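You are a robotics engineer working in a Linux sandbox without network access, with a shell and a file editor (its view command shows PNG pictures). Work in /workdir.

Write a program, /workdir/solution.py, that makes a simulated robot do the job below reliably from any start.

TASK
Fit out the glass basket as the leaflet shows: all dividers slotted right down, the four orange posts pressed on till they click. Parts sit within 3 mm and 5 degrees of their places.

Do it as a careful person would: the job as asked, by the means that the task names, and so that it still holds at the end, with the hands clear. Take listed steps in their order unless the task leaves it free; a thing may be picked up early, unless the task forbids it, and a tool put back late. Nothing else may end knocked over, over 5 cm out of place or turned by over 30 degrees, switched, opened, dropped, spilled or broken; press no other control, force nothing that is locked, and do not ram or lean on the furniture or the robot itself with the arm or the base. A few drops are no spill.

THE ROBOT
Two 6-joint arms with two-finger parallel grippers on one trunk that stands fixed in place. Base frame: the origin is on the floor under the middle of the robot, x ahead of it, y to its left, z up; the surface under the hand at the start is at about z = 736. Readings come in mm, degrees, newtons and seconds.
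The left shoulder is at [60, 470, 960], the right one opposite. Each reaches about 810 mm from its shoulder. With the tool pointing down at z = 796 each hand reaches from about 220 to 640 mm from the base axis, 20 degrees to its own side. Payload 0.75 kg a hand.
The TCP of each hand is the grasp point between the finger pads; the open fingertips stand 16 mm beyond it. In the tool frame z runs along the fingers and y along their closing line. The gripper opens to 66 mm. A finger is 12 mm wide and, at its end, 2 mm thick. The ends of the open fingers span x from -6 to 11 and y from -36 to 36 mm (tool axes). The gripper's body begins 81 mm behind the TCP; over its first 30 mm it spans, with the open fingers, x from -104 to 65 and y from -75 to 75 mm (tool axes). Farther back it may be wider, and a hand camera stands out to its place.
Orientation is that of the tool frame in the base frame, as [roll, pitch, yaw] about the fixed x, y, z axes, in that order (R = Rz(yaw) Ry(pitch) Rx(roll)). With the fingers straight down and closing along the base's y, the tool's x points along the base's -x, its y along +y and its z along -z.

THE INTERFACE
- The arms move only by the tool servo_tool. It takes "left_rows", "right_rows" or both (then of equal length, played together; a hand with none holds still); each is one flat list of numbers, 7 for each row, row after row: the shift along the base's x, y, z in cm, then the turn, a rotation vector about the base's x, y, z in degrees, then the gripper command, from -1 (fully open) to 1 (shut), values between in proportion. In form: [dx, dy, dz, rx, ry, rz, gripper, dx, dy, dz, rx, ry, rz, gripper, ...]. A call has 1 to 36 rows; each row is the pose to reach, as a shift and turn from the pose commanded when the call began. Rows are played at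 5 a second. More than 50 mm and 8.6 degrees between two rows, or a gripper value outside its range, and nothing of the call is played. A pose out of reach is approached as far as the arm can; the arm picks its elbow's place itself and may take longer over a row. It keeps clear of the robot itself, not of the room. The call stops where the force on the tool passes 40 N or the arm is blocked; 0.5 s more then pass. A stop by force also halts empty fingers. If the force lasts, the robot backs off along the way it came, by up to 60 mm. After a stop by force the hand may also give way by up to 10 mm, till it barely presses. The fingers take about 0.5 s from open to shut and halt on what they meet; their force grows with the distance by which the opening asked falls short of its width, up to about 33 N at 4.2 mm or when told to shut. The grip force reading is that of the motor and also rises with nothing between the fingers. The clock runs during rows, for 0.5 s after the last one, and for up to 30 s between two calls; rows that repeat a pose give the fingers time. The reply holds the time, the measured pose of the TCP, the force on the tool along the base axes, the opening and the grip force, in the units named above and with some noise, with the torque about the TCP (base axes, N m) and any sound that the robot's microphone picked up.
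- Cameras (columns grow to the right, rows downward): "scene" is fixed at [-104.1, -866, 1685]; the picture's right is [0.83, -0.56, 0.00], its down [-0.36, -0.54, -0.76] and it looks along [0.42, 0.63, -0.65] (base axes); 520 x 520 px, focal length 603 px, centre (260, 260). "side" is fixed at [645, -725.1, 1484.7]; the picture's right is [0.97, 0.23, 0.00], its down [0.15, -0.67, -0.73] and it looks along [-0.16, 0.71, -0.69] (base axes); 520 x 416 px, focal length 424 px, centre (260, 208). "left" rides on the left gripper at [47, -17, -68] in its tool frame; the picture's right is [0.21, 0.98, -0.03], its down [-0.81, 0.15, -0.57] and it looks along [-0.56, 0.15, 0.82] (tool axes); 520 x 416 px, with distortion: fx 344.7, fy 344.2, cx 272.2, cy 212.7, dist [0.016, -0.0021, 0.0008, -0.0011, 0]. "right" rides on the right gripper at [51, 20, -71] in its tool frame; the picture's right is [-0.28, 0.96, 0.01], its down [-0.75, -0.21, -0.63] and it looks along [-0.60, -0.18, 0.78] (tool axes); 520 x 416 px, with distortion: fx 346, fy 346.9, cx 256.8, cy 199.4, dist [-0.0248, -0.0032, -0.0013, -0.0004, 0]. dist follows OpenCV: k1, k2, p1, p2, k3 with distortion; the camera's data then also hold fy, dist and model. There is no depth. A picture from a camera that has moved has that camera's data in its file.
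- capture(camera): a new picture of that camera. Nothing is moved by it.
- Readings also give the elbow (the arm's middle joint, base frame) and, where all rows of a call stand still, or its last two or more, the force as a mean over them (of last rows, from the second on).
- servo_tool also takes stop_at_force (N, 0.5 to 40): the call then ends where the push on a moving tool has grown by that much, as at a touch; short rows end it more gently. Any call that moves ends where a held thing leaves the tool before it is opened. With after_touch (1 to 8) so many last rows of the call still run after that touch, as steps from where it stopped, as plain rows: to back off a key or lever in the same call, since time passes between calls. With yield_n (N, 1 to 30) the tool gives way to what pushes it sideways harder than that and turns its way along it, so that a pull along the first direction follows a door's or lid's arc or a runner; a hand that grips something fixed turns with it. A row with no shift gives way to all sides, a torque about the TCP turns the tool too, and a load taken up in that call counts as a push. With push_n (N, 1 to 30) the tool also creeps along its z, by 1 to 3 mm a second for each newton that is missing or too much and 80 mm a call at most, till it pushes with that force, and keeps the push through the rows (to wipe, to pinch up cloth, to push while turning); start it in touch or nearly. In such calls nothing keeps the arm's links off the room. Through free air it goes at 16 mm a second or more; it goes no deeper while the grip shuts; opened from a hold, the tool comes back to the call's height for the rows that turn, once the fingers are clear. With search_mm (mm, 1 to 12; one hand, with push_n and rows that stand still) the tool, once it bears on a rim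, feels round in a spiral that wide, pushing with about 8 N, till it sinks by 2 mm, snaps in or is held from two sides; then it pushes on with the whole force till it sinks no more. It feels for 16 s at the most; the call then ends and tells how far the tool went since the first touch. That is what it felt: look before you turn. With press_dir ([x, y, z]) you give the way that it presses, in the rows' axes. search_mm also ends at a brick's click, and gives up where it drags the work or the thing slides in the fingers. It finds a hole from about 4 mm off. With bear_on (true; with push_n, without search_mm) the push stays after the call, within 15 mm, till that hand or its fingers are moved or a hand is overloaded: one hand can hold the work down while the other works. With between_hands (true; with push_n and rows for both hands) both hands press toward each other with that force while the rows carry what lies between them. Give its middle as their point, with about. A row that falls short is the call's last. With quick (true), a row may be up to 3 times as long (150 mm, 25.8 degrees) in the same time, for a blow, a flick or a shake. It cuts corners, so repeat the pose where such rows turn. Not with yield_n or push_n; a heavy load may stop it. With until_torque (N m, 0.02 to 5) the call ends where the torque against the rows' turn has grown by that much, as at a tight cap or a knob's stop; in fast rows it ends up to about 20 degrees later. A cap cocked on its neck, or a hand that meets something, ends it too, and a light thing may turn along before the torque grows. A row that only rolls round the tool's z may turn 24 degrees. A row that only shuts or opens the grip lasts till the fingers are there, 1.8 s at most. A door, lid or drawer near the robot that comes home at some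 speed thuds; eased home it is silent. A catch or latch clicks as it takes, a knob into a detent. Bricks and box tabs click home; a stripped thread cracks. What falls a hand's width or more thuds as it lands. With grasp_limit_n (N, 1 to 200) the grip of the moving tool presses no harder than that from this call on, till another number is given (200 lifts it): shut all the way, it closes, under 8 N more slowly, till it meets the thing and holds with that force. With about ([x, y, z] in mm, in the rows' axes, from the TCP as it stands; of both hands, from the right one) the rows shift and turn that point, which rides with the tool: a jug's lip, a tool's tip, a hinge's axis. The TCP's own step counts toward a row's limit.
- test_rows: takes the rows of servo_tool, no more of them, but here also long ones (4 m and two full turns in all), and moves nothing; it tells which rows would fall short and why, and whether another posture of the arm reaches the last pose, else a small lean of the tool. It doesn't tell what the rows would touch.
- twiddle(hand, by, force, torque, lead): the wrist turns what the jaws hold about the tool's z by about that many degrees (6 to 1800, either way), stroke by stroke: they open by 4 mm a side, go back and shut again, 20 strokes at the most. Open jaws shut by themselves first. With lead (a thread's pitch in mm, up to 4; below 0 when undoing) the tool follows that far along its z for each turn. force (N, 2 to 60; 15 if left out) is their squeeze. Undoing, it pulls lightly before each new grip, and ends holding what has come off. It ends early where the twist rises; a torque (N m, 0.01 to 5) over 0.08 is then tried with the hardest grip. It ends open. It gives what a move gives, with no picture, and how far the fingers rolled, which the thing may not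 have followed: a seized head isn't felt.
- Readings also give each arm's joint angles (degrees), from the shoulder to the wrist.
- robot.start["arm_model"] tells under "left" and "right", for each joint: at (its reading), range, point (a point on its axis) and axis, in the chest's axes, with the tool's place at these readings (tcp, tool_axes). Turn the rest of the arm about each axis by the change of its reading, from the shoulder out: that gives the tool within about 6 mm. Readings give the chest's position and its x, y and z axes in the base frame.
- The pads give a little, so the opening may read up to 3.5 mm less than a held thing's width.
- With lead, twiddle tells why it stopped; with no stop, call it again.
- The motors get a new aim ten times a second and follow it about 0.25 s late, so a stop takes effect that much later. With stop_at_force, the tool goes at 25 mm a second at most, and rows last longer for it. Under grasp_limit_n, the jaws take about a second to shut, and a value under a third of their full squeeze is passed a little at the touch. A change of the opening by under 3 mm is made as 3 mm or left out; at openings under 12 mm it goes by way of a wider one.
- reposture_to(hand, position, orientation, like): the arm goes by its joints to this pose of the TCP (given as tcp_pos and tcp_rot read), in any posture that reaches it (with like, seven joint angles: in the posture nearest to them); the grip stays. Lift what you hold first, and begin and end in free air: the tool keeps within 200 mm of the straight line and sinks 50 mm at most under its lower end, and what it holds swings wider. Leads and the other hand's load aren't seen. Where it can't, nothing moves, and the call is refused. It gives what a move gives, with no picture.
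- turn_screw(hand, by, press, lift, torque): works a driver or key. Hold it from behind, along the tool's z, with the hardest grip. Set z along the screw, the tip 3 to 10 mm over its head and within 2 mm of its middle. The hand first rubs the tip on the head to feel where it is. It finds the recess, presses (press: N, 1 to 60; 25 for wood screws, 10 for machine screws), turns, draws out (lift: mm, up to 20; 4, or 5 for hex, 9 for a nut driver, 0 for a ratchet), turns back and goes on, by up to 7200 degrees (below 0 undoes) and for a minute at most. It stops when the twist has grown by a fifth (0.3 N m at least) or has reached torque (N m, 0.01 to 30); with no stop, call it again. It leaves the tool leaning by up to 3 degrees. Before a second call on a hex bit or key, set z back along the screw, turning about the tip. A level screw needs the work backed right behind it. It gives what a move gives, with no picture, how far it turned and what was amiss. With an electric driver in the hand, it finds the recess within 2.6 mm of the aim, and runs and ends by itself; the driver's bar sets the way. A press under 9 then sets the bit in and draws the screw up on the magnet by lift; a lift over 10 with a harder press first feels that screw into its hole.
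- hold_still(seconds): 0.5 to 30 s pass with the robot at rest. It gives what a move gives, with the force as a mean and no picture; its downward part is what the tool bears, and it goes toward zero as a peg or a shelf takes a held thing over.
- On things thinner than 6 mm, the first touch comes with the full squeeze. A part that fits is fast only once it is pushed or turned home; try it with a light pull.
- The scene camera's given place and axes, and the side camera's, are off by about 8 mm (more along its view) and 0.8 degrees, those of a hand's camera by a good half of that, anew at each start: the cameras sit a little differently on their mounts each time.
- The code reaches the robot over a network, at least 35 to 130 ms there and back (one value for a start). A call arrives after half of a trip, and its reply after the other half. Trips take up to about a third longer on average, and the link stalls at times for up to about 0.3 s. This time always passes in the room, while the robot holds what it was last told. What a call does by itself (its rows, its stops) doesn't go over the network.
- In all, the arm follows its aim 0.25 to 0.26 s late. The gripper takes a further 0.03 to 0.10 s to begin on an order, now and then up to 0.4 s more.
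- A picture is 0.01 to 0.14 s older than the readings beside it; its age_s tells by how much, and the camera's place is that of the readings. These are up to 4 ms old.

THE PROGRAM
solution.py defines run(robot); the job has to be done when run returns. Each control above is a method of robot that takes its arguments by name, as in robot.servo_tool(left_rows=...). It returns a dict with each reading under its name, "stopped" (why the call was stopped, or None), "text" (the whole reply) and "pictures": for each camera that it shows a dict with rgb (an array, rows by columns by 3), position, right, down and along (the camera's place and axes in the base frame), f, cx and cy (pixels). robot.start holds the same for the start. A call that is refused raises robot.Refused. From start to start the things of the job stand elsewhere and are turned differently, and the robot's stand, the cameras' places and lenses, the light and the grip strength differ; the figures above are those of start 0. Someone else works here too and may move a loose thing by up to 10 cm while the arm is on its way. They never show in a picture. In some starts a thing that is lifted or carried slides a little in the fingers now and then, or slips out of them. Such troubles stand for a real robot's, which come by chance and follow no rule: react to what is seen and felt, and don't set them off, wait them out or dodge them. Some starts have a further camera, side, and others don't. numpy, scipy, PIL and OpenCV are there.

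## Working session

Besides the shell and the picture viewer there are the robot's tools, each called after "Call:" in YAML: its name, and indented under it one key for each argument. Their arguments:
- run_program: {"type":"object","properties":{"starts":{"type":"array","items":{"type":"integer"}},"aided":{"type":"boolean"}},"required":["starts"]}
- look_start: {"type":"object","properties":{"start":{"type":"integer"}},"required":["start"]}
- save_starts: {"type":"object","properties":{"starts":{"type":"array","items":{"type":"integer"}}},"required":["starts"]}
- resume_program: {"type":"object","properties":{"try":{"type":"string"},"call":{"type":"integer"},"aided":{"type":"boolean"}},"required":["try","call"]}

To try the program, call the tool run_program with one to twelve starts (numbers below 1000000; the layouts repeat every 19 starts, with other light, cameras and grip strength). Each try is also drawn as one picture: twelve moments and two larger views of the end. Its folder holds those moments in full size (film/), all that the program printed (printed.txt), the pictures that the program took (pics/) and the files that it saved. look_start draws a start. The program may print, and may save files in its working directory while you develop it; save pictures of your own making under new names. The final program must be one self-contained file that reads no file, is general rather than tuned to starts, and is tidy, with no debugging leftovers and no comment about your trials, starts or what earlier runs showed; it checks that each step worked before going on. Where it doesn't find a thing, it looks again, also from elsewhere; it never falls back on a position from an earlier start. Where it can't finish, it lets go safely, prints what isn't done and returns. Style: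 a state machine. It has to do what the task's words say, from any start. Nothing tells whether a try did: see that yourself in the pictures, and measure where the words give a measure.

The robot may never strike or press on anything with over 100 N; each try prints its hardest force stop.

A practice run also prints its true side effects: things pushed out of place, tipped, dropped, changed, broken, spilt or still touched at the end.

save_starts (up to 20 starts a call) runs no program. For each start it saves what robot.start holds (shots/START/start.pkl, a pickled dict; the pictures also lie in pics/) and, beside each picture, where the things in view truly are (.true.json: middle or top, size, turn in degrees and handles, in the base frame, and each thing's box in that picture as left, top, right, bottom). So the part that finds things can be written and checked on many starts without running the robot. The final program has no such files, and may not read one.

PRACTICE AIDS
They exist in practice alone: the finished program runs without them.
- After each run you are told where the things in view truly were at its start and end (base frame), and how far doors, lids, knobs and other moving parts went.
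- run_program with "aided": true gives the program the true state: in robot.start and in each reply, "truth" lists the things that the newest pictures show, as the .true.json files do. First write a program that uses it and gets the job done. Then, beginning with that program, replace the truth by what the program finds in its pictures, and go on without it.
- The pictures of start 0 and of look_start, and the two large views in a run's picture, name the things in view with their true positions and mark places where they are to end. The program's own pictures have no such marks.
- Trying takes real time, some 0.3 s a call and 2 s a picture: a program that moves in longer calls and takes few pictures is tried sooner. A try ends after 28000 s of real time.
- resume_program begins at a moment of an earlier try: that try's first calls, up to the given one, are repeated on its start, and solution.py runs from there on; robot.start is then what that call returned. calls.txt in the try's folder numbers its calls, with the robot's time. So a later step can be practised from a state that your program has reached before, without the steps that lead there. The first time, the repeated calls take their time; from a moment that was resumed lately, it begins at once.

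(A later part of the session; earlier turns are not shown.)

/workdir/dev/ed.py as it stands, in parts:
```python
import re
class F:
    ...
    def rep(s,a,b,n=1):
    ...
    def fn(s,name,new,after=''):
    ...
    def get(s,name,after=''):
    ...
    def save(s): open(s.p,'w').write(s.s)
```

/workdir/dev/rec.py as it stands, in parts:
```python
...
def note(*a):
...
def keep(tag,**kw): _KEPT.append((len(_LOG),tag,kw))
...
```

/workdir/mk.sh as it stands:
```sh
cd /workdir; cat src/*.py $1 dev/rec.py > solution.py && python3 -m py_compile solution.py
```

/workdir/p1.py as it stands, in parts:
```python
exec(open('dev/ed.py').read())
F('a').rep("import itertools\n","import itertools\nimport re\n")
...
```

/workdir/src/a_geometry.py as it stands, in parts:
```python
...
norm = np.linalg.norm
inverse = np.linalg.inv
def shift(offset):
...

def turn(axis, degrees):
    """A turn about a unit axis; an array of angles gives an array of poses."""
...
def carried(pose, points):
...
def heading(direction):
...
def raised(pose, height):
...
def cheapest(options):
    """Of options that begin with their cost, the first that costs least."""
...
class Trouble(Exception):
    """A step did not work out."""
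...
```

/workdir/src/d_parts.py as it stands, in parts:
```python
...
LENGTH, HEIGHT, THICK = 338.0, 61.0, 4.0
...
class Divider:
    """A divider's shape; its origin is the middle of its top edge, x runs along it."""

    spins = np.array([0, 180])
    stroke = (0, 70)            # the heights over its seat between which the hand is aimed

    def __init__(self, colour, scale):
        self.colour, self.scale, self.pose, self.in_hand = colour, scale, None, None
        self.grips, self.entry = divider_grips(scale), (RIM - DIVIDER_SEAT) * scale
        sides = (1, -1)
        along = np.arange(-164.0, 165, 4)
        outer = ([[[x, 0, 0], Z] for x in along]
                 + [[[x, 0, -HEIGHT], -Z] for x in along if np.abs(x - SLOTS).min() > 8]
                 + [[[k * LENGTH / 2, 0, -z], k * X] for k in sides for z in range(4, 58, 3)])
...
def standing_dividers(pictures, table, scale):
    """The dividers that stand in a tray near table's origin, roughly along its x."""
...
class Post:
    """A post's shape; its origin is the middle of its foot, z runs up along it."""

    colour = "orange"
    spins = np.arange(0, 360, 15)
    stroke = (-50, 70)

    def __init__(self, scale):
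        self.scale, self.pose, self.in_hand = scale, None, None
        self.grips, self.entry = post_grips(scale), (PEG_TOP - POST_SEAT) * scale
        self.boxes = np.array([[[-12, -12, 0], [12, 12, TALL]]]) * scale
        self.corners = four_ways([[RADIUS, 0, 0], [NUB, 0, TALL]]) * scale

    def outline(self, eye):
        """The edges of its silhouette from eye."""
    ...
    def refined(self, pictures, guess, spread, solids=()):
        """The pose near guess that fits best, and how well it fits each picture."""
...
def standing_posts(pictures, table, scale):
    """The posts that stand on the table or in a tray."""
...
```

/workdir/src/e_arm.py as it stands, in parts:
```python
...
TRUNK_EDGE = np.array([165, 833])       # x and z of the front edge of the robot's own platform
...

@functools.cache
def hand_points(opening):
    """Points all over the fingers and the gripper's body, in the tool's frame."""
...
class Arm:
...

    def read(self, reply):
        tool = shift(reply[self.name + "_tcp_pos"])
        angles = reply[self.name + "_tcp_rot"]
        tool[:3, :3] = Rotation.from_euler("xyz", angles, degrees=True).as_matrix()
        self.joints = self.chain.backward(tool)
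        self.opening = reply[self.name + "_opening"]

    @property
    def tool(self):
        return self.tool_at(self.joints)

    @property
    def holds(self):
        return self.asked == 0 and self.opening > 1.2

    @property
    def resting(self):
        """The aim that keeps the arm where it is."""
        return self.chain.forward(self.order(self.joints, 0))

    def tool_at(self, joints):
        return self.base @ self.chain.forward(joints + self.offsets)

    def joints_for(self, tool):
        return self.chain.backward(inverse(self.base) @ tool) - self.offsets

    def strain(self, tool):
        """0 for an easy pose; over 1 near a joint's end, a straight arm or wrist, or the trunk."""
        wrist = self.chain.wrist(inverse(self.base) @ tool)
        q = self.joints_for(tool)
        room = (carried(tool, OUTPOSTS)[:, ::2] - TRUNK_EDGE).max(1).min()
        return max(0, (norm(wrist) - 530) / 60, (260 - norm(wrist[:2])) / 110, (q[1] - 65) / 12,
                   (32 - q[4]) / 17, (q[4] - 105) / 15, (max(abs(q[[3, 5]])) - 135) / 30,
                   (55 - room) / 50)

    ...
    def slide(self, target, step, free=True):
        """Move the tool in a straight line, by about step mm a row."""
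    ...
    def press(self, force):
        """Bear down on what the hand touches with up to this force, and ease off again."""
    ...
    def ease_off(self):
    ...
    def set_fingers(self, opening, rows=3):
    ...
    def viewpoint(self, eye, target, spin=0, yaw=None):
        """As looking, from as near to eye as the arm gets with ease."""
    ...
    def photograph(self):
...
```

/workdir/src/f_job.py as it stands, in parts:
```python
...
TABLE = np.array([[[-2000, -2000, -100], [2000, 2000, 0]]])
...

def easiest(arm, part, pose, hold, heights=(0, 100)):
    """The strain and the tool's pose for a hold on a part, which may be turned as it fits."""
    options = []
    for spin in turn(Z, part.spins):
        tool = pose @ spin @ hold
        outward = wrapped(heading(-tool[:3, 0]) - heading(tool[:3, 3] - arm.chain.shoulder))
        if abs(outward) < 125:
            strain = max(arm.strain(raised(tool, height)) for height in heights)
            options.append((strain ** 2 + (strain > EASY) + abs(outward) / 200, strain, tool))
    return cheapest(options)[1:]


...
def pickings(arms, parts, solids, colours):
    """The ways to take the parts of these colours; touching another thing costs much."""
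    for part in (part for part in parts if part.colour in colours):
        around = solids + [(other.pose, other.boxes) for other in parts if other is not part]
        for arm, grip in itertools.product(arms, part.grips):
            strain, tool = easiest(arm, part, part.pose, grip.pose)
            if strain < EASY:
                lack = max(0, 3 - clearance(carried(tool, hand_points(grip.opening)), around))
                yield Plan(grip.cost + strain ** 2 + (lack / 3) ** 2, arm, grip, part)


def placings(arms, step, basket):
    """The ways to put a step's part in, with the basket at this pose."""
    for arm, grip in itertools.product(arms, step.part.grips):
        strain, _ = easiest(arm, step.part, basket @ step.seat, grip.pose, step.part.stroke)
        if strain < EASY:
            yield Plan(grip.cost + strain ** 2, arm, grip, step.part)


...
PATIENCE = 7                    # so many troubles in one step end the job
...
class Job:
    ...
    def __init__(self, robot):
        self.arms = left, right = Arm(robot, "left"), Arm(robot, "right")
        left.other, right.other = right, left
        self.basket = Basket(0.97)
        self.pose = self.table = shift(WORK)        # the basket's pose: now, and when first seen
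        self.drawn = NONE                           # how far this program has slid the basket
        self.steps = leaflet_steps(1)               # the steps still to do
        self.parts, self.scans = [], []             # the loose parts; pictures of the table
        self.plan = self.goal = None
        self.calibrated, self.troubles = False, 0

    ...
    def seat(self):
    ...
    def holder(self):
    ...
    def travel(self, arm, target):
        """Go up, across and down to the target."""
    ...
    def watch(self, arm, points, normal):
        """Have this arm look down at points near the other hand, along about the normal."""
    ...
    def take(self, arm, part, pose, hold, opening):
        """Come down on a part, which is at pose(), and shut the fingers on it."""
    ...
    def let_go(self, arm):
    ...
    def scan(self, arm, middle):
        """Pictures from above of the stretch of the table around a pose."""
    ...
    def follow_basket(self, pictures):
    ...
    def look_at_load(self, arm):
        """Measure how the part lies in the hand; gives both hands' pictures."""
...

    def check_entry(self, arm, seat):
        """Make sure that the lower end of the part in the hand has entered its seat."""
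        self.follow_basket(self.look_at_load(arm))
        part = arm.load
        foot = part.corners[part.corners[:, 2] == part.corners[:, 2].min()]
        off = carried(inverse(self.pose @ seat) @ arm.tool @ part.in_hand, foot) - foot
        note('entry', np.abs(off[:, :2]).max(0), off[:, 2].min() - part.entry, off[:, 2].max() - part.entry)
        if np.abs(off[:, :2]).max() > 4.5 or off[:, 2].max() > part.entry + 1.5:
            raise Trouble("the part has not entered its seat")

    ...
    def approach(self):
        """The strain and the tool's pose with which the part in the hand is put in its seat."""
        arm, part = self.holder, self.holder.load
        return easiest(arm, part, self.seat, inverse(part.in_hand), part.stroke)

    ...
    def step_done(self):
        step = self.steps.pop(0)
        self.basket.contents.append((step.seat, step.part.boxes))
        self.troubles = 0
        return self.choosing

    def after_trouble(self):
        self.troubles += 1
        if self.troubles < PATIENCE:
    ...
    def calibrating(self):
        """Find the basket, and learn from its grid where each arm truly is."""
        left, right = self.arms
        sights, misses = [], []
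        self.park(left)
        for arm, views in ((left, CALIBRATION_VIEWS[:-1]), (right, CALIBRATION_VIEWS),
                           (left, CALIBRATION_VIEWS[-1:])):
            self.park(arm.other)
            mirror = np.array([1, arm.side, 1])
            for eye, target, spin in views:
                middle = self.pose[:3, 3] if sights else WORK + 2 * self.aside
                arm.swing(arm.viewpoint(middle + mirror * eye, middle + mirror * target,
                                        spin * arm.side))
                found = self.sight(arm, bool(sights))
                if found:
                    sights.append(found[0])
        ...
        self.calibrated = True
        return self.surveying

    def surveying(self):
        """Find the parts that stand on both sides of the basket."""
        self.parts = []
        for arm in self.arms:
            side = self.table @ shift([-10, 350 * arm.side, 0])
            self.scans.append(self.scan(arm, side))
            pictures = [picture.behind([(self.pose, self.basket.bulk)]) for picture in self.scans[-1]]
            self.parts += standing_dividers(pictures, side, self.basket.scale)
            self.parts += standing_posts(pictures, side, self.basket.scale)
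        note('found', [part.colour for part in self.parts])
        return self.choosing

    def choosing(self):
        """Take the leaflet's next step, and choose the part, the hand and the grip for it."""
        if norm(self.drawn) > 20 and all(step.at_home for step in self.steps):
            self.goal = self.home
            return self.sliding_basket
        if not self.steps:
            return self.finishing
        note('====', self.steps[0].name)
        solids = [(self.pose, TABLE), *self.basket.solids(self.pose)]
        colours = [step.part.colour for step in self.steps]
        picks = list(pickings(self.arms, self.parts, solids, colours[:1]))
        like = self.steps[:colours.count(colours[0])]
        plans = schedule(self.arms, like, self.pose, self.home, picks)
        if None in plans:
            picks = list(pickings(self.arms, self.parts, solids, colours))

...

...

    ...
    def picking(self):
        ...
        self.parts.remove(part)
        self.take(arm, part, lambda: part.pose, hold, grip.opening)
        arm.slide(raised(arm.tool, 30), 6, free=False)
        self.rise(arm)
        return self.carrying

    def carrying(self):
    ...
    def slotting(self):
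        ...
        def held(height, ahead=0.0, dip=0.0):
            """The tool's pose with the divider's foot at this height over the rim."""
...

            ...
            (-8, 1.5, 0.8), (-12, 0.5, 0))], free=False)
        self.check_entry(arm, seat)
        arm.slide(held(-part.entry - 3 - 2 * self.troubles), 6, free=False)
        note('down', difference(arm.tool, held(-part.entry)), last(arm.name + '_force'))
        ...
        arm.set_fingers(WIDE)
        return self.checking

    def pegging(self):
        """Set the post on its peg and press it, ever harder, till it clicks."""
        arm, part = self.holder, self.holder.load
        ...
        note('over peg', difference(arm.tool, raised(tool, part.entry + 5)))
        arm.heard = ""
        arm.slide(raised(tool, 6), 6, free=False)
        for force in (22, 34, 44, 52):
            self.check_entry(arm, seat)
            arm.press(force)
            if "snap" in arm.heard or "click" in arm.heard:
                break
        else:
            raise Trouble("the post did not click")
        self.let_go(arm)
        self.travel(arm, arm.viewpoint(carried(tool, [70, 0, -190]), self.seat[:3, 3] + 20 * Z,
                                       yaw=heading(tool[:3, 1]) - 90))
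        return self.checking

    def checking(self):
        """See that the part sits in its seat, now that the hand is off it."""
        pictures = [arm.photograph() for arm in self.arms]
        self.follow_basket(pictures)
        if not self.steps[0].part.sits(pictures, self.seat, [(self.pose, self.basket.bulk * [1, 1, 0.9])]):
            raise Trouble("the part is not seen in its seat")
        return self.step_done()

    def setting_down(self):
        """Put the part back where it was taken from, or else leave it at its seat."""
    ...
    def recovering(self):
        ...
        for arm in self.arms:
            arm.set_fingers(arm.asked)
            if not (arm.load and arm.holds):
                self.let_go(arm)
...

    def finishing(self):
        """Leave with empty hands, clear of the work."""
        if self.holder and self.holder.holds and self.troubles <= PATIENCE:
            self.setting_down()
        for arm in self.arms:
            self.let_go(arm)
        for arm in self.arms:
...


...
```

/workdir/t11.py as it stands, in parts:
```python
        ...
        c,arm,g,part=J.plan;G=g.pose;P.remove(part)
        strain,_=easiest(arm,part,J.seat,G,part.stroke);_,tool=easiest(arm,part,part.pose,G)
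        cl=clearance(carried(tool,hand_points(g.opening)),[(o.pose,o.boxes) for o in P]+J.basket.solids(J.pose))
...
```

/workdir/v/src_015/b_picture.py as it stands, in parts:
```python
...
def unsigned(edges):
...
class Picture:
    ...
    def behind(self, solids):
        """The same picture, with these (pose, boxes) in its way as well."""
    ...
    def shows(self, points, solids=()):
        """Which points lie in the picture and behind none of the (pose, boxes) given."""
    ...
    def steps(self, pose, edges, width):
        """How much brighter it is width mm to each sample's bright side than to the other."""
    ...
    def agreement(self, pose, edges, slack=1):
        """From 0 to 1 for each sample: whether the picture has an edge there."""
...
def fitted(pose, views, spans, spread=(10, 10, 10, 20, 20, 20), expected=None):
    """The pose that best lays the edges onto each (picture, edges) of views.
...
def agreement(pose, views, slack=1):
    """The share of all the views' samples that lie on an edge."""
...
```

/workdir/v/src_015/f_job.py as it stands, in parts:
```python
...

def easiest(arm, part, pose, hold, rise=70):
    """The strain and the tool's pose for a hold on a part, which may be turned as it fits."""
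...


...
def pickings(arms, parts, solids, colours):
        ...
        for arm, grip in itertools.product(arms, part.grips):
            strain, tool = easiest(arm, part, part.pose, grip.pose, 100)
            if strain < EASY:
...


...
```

```bash
cd /workdir && cat > p2.py <<'E'
exec(open('dev/ed.py').read())
e=F('e')
e.rep('''    def strain(self, tool):
        """0 for an easy pose; over 1 near a joint's end, a straight arm or wrist, or the trunk."""
''','''    def strain(self, tool, sink=0):
        """0 for an easy pose; over 1 near a joint's end, a straight arm or wrist, or the trunk.

        sink: how far below the pose the hand will be aimed, to press.
        """
''')
e.rep("- TRUNK_EDGE).max(1)","- TRUNK_EDGE - [0, sink]).max(1)")
f=F('f')
f.rep("hold, heights=(0, 100)):","hold, rise=70):")
f.rep("max(arm.strain(raised(tool, height)) for height in heights)","max(arm.strain(tool, part.sink), arm.strain(raised(tool, rise)))")
f.rep("part.pose, grip.pose)","part.pose, grip.pose, 100)",2)
f.rep(", step.part.stroke)",")").rep(", part.stroke)",")")
d=F('d')
d.rep("    spins = np.array([0, 180])\n    stroke = (0, 70)            # the heights over its seat between which the hand is aimed\n","    spins, sink = np.array([0, 180]), 0\n")
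d.rep("    spins = np.arange(0, 360, 15)\n    stroke = (-50, 70)\n","    spins, sink = np.arange(0, 360, 15), 50\n")

d.fn('sits','''
    def at_seat(self, pictures, seat, solids):
        """Its pose if its top edge shows in this seat, right down or not; else None."""
        top = unsigned(self.top)
        views = [(picture, top[picture.shows(carried(seat, top[:, 0] + 2 * Z), solids)])
                 for picture in pictures]
        for lifts in ([0], np.arange(0, 66, 3)):
            guesses = (raised(seat, (one + other) / 2) @ turn(Y, heading([LENGTH, one - other]))
                       for one in lifts for other in lifts)
            pose = fitted(max(guesses, key=lambda guess: agreement(guess, views)), views,
                          (3, 2, 1.5), (1e-3, 1, 0.1, 1e-3, 0.3, 3))
            note('seated', agreement(pose, views), carried(inverse(seat) @ pose, self.corners[2:])[:, 2].max(), [len(e) for _, e in views])
            keep('seated', pose=pose, colour=self.colour)
            if agreement(pose, views) > 0.55:
                return pose
        return None
''')
d.fn('sits','''
    def at_seat(self, pictures, seat, solids):
        """Its pose if it shows on this seat's peg, right down or not; else None."""
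        pose, scores = self.refined(pictures, seat, (1e-3, 1e-3, 1e-3, 1, 1, 3), solids)
        note('seated', max(scores), pose[2, 3] - seat[2, 3], np.array(scores), (pose - seat)[:2, 3])
        keep('seated', pose=pose, colour=self.colour)
        return pose if max(scores) > 0.7 and norm(pose[:2, 3] - seat[:2, 3]) < 4 else None
''')

f.rep('''    @property
    def aside(self):''','''    @property
    def clicked(self):
        return any(sound in arm.heard for arm in self.arms for sound in ("snap", "click"))

    @property
    def solids(self):
        return [(self.pose, TABLE), *self.basket.solids(self.pose)]

    @property
    def aside(self):''')
f.rep('''        solids = [(self.pose, TABLE), *self.basket.solids(self.pose)]
        colours''','''        colours''')
f.rep("self.parts, solids, colours","self.parts, self.solids, colours",2)
f.fn('check_entry','''
    def check_entry(self, arm):
        """Make sure that the lower end of the part in the hand has entered its seat."""
        self.follow_basket(self.look_at_load(arm))
        part = arm.load
        off = misplacement(part, arm.tool @ part.in_hand, self.seat)
        note('entry', np.abs(off[:, :2]).max(0), off[:, 2].min() - part.entry, off[:, 2].max() - part.entry)
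        if np.abs(off[:, :2]).max() > 4.5 or off[:, 2].max() > part.entry + 1.5:
            raise Trouble("the part has not entered its seat")

    def is_home(self, pictures):
        """Whether the step's part is right down in its seat; its pose there is noted."""
        part = self.steps[0].part
        part.pose = part.at_seat(pictures, self.seat, [(self.pose, self.basket.bulk * [1, 1, 0.9])])
        return (part.pose is not None and (self.clicked or isinstance(part, Divider))
                and misplacement(part, part.pose, self.seat)[:, 2].max() < 2.5 + self.clicked)
''')
f.rep("self.check_entry(arm, seat)\n        arm.slide(held(-part","self.check_entry(arm)\n        arm.slide(held(-part")
f.rep('''        self.troubles = 0
        return self.choosing
''','''        self.troubles = 0
        for arm in self.arms:
            arm.heard = ""
        return self.choosing
''')
a=f.get('pegging');i=a.index('        arm.heard = ""')
f.fn('pegging',a[:i].replace('Set the post on its peg and press it, ever harder, till it clicks.','Set the post on its peg.')+'''        arm.slide(raised(tool, 6), 6, free=False)
        return self.pressing

    def pressing(self):
        """Press the post, ever harder, till it clicks."""
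        arm = self.holder
        tool = arm.tool
        for force in (22, 34, 44, 52):
            if not self.clicked:
                self.check_entry(arm)
                arm.press(force)
        self.let_go(arm)
        self.travel(arm, arm.viewpoint(carried(tool, [70, 0, -190]), self.seat[:3, 3] + 20 * Z,
                                       yaw=heading(tool[:3, 1]) - 90))
        return self.checking
''')
f.fn('checking','''
    def checking(self):
        """See that the part is home, now that the hand is off it."""
        pictures = [arm.photograph() for arm in self.arms]
        self.follow_basket(pictures)
        if not self.is_home(pictures):
            raise Trouble("the part is not home")
        return self.step_done()
''')
d.s=d.s.replace('''@functools.cache
def divider_grips''','''def misplacement(part, pose, seat):
    """How far each corner of a part's foot is from its place, in the seat's axes."""
    foot = part.corners[part.corners[:, 2] == part.corners[:, 2].min()]
    return min((carried(inverse(seat) @ pose @ spin, foot) - foot for spin in turn(Z, part.spins)),
               key=norm)


@functools.cache
def divider_grips''',1);d.save()
E
python3 p2.py && sed -i 's/J.seat,G,part.stroke)/J.seat,G)/; s/part.pose,G)/part.pose,G,100)/' t11.py && (python3 t11.py 0 1 2 3 4 5 6 7 8 > /tmp/a.txt & python3 t11.py 9 10 11 12 13 14 15 16 17 18 > /tmp/b.txt; wait; cat /tmp/a.txt /tmp/b.txt)
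```

```text
 0  l10 l15 r25 r15 <65> r15 r15 l15 l*35 l35 r40 <0> l25 r25 7s
 1  l15 l15 l*15 r15 l15 r10 r35 r35 <55> l50 r25 <0> l25 r25 6s
 2  l0 l5 l35H l35H r15 r15 r25 r15H l25 r50 l25 r25 2s
 3  l15 l15 l*15 l20H <55> r10 r15 r35 r*35 l45 r40 <0> l25 r25 6s
 4  l5 l10 r15 r10 r10 r15 l5 l35 l25 r35 l25 r25 2s
 5  l0 l0 l5 l35 r15(3) r25 r15H r15H l25 l50 r50 r25 2s
 6  l0 l0 l5 l*25 r10 r15 r35 r5H l25 r45 l20 r25 2s
 7  l5 l10 l15 l35H r10 r10 r20 r5H l25 r40 l25 r25 2s
 8  l0 l0 l5 l35 r25 r35 r*35 r15H l35 r45 l25 r25 2s
 9  l0 l0 l0 l0 r20 r35 r*35 r30H l25 r50 l15 r25 2s
10  l15 l15 l20 l20H <35> r10 r15 r35 r*35 l45 r40 <0> l25 r25 7s
11  l0 l5 l*35 l35H r10 r10 r*35 r5H l30 r50 l25 r25 2s
12  l5 l5 l35 l35H r15 r15 r15H r15H l25 r50 l25 r25 2s
13  l20 l*35 r5 r5 l25 r10 r5 l20H <55> l50 r25 <0> l25 r25 6s
14  l5 l10 r15 r10 r5 l5 r35 l*35 l40 r35 l25 r25 2s
15  l0 l0 l0 l35 r25 r15H r15H r15H <65> l20 r50 <0> l25 r25 6s
16  l15 l35 r15 r15 r10 r15 l35 l*35 l40 r50 l25 r25 2s
17  l5^(2) l10 l*35 l35H r10 r10 r10 r*15 l30 r35 l25 r25 2s
18  l5(2) l10 l*30 l35H r10 r10 r15 r10H l25 r40 l25 r25 2s
```

```bash
cd /workdir && cat > p3.py <<'E'
exec(open('dev/ed.py').read())
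f=F('f')
f.fn('surveying','''
    def surveying(self):
        """Find the parts that stand on both sides of the basket."""
        self.parts = []
        for arm in self.arms:
            side = self.table @ shift([-10, 350 * arm.side, 0])
            pictures = [picture.behind([(self.pose, self.basket.bulk)])
                        for picture in self.scan(arm, side)]
            self.parts += standing_dividers(pictures, side, self.basket.scale)
            self.parts += standing_posts(pictures, side, self.basket.scale)
        note('found', [part.colour for part in self.parts])
        wanted = [step.part.colour for step in self.steps]
        found = [part.colour for part in self.parts]
        missing = any(found.count(colour) < wanted.count(colour) for colour in wanted[:1])
        return self.searching if missing and self.scans else self.choosing

    def searching(self):
        """A part is missing from the trays: see whether it has been left in its seat."""
        if self.is_home(sum(self.scans, [])):
            return self.step_done()
        part = copy.copy(self.steps[0].part)
        if part.pose is None:
            return self.choosing
        self.parts.append(part)
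        self.plan = cheapest(pickings(self.arms, [part], self.solids, [part.colour]))
        return self.picking
''')
f.rep('''        self.take(arm, part, lambda: part.pose, hold, grip.opening)
''','''        self.take(arm, part, lambda: part.pose, hold, grip.opening)
        if isinstance(part, Post) and norm(part.pose[:3, 3] - self.seat[:3, 3]) < 10:
            self.watch(arm.other, carried(self.seat, part.corners), tool[:3, 1])
            return self.pressing
''')
f.rep('''        self.let_go(arm)
        return self.surveying
''','''        self.let_go(arm)
        return self.recovering
''')
f.rep('''            arm.set_fingers(arm.asked)
            if not (arm.load and arm.holds):''','''            arm.ease_off()
            if self.clicked or not (arm.load and arm.holds):''')
f.rep('''        if self.holder and self.holder.holds and self.troubles <= PATIENCE:
            self.setting_down()
        for arm in self.arms:
            self.let_go(arm)''','''        if self.holder and self.holder.holds and not self.clicked and self.troubles <= PATIENCE:
            self.setting_down()
        for arm in self.arms:
            arm.ease_off()
            self.let_go(arm)''')
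f.rep("# the loose parts; pictures of the table","# the loose parts; pictures of the basket")
E
python3 p3.py && sh mk.sh && cat smoke.py && timeout 500 python3 -u smoke.py 015_start28 2>&1 | tail -8
```

```text
# replay a logged run against solution.py till the calls differ: python3 smoke.py RUN
import pickle,sys,cv2,os,traceback
st,L,K=pickle.load(open(f'/workdir/runs/{sys.argv[1]}/log.pkl','rb'))
class End(BaseException): pass
class R:
    start=st;n=0
    class Refused(Exception): pass
    def __getattr__(s,name):
        def f(**kw):
            if R.n>=len(L) or L[R.n][0]!=name or set(kw)!=set(L[R.n][1]) or kw.get('camera')!=L[R.n][1].get('camera'): print('replayed',R.n,'of',len(L));os._exit(0)
            d=dict(L[R.n][2]);R.n+=1;d['pictures']={c:dict(p,rgb=cv2.imdecode(p['rgb'],1)) for c,p in d['pictures'].items()};return d
        return f
g={};exec(compile(open('/workdir/solution.py').read(),'solution.py','exec'),g);os.chdir('/tmp');g['run'](R())
replayed 335 of 382
```

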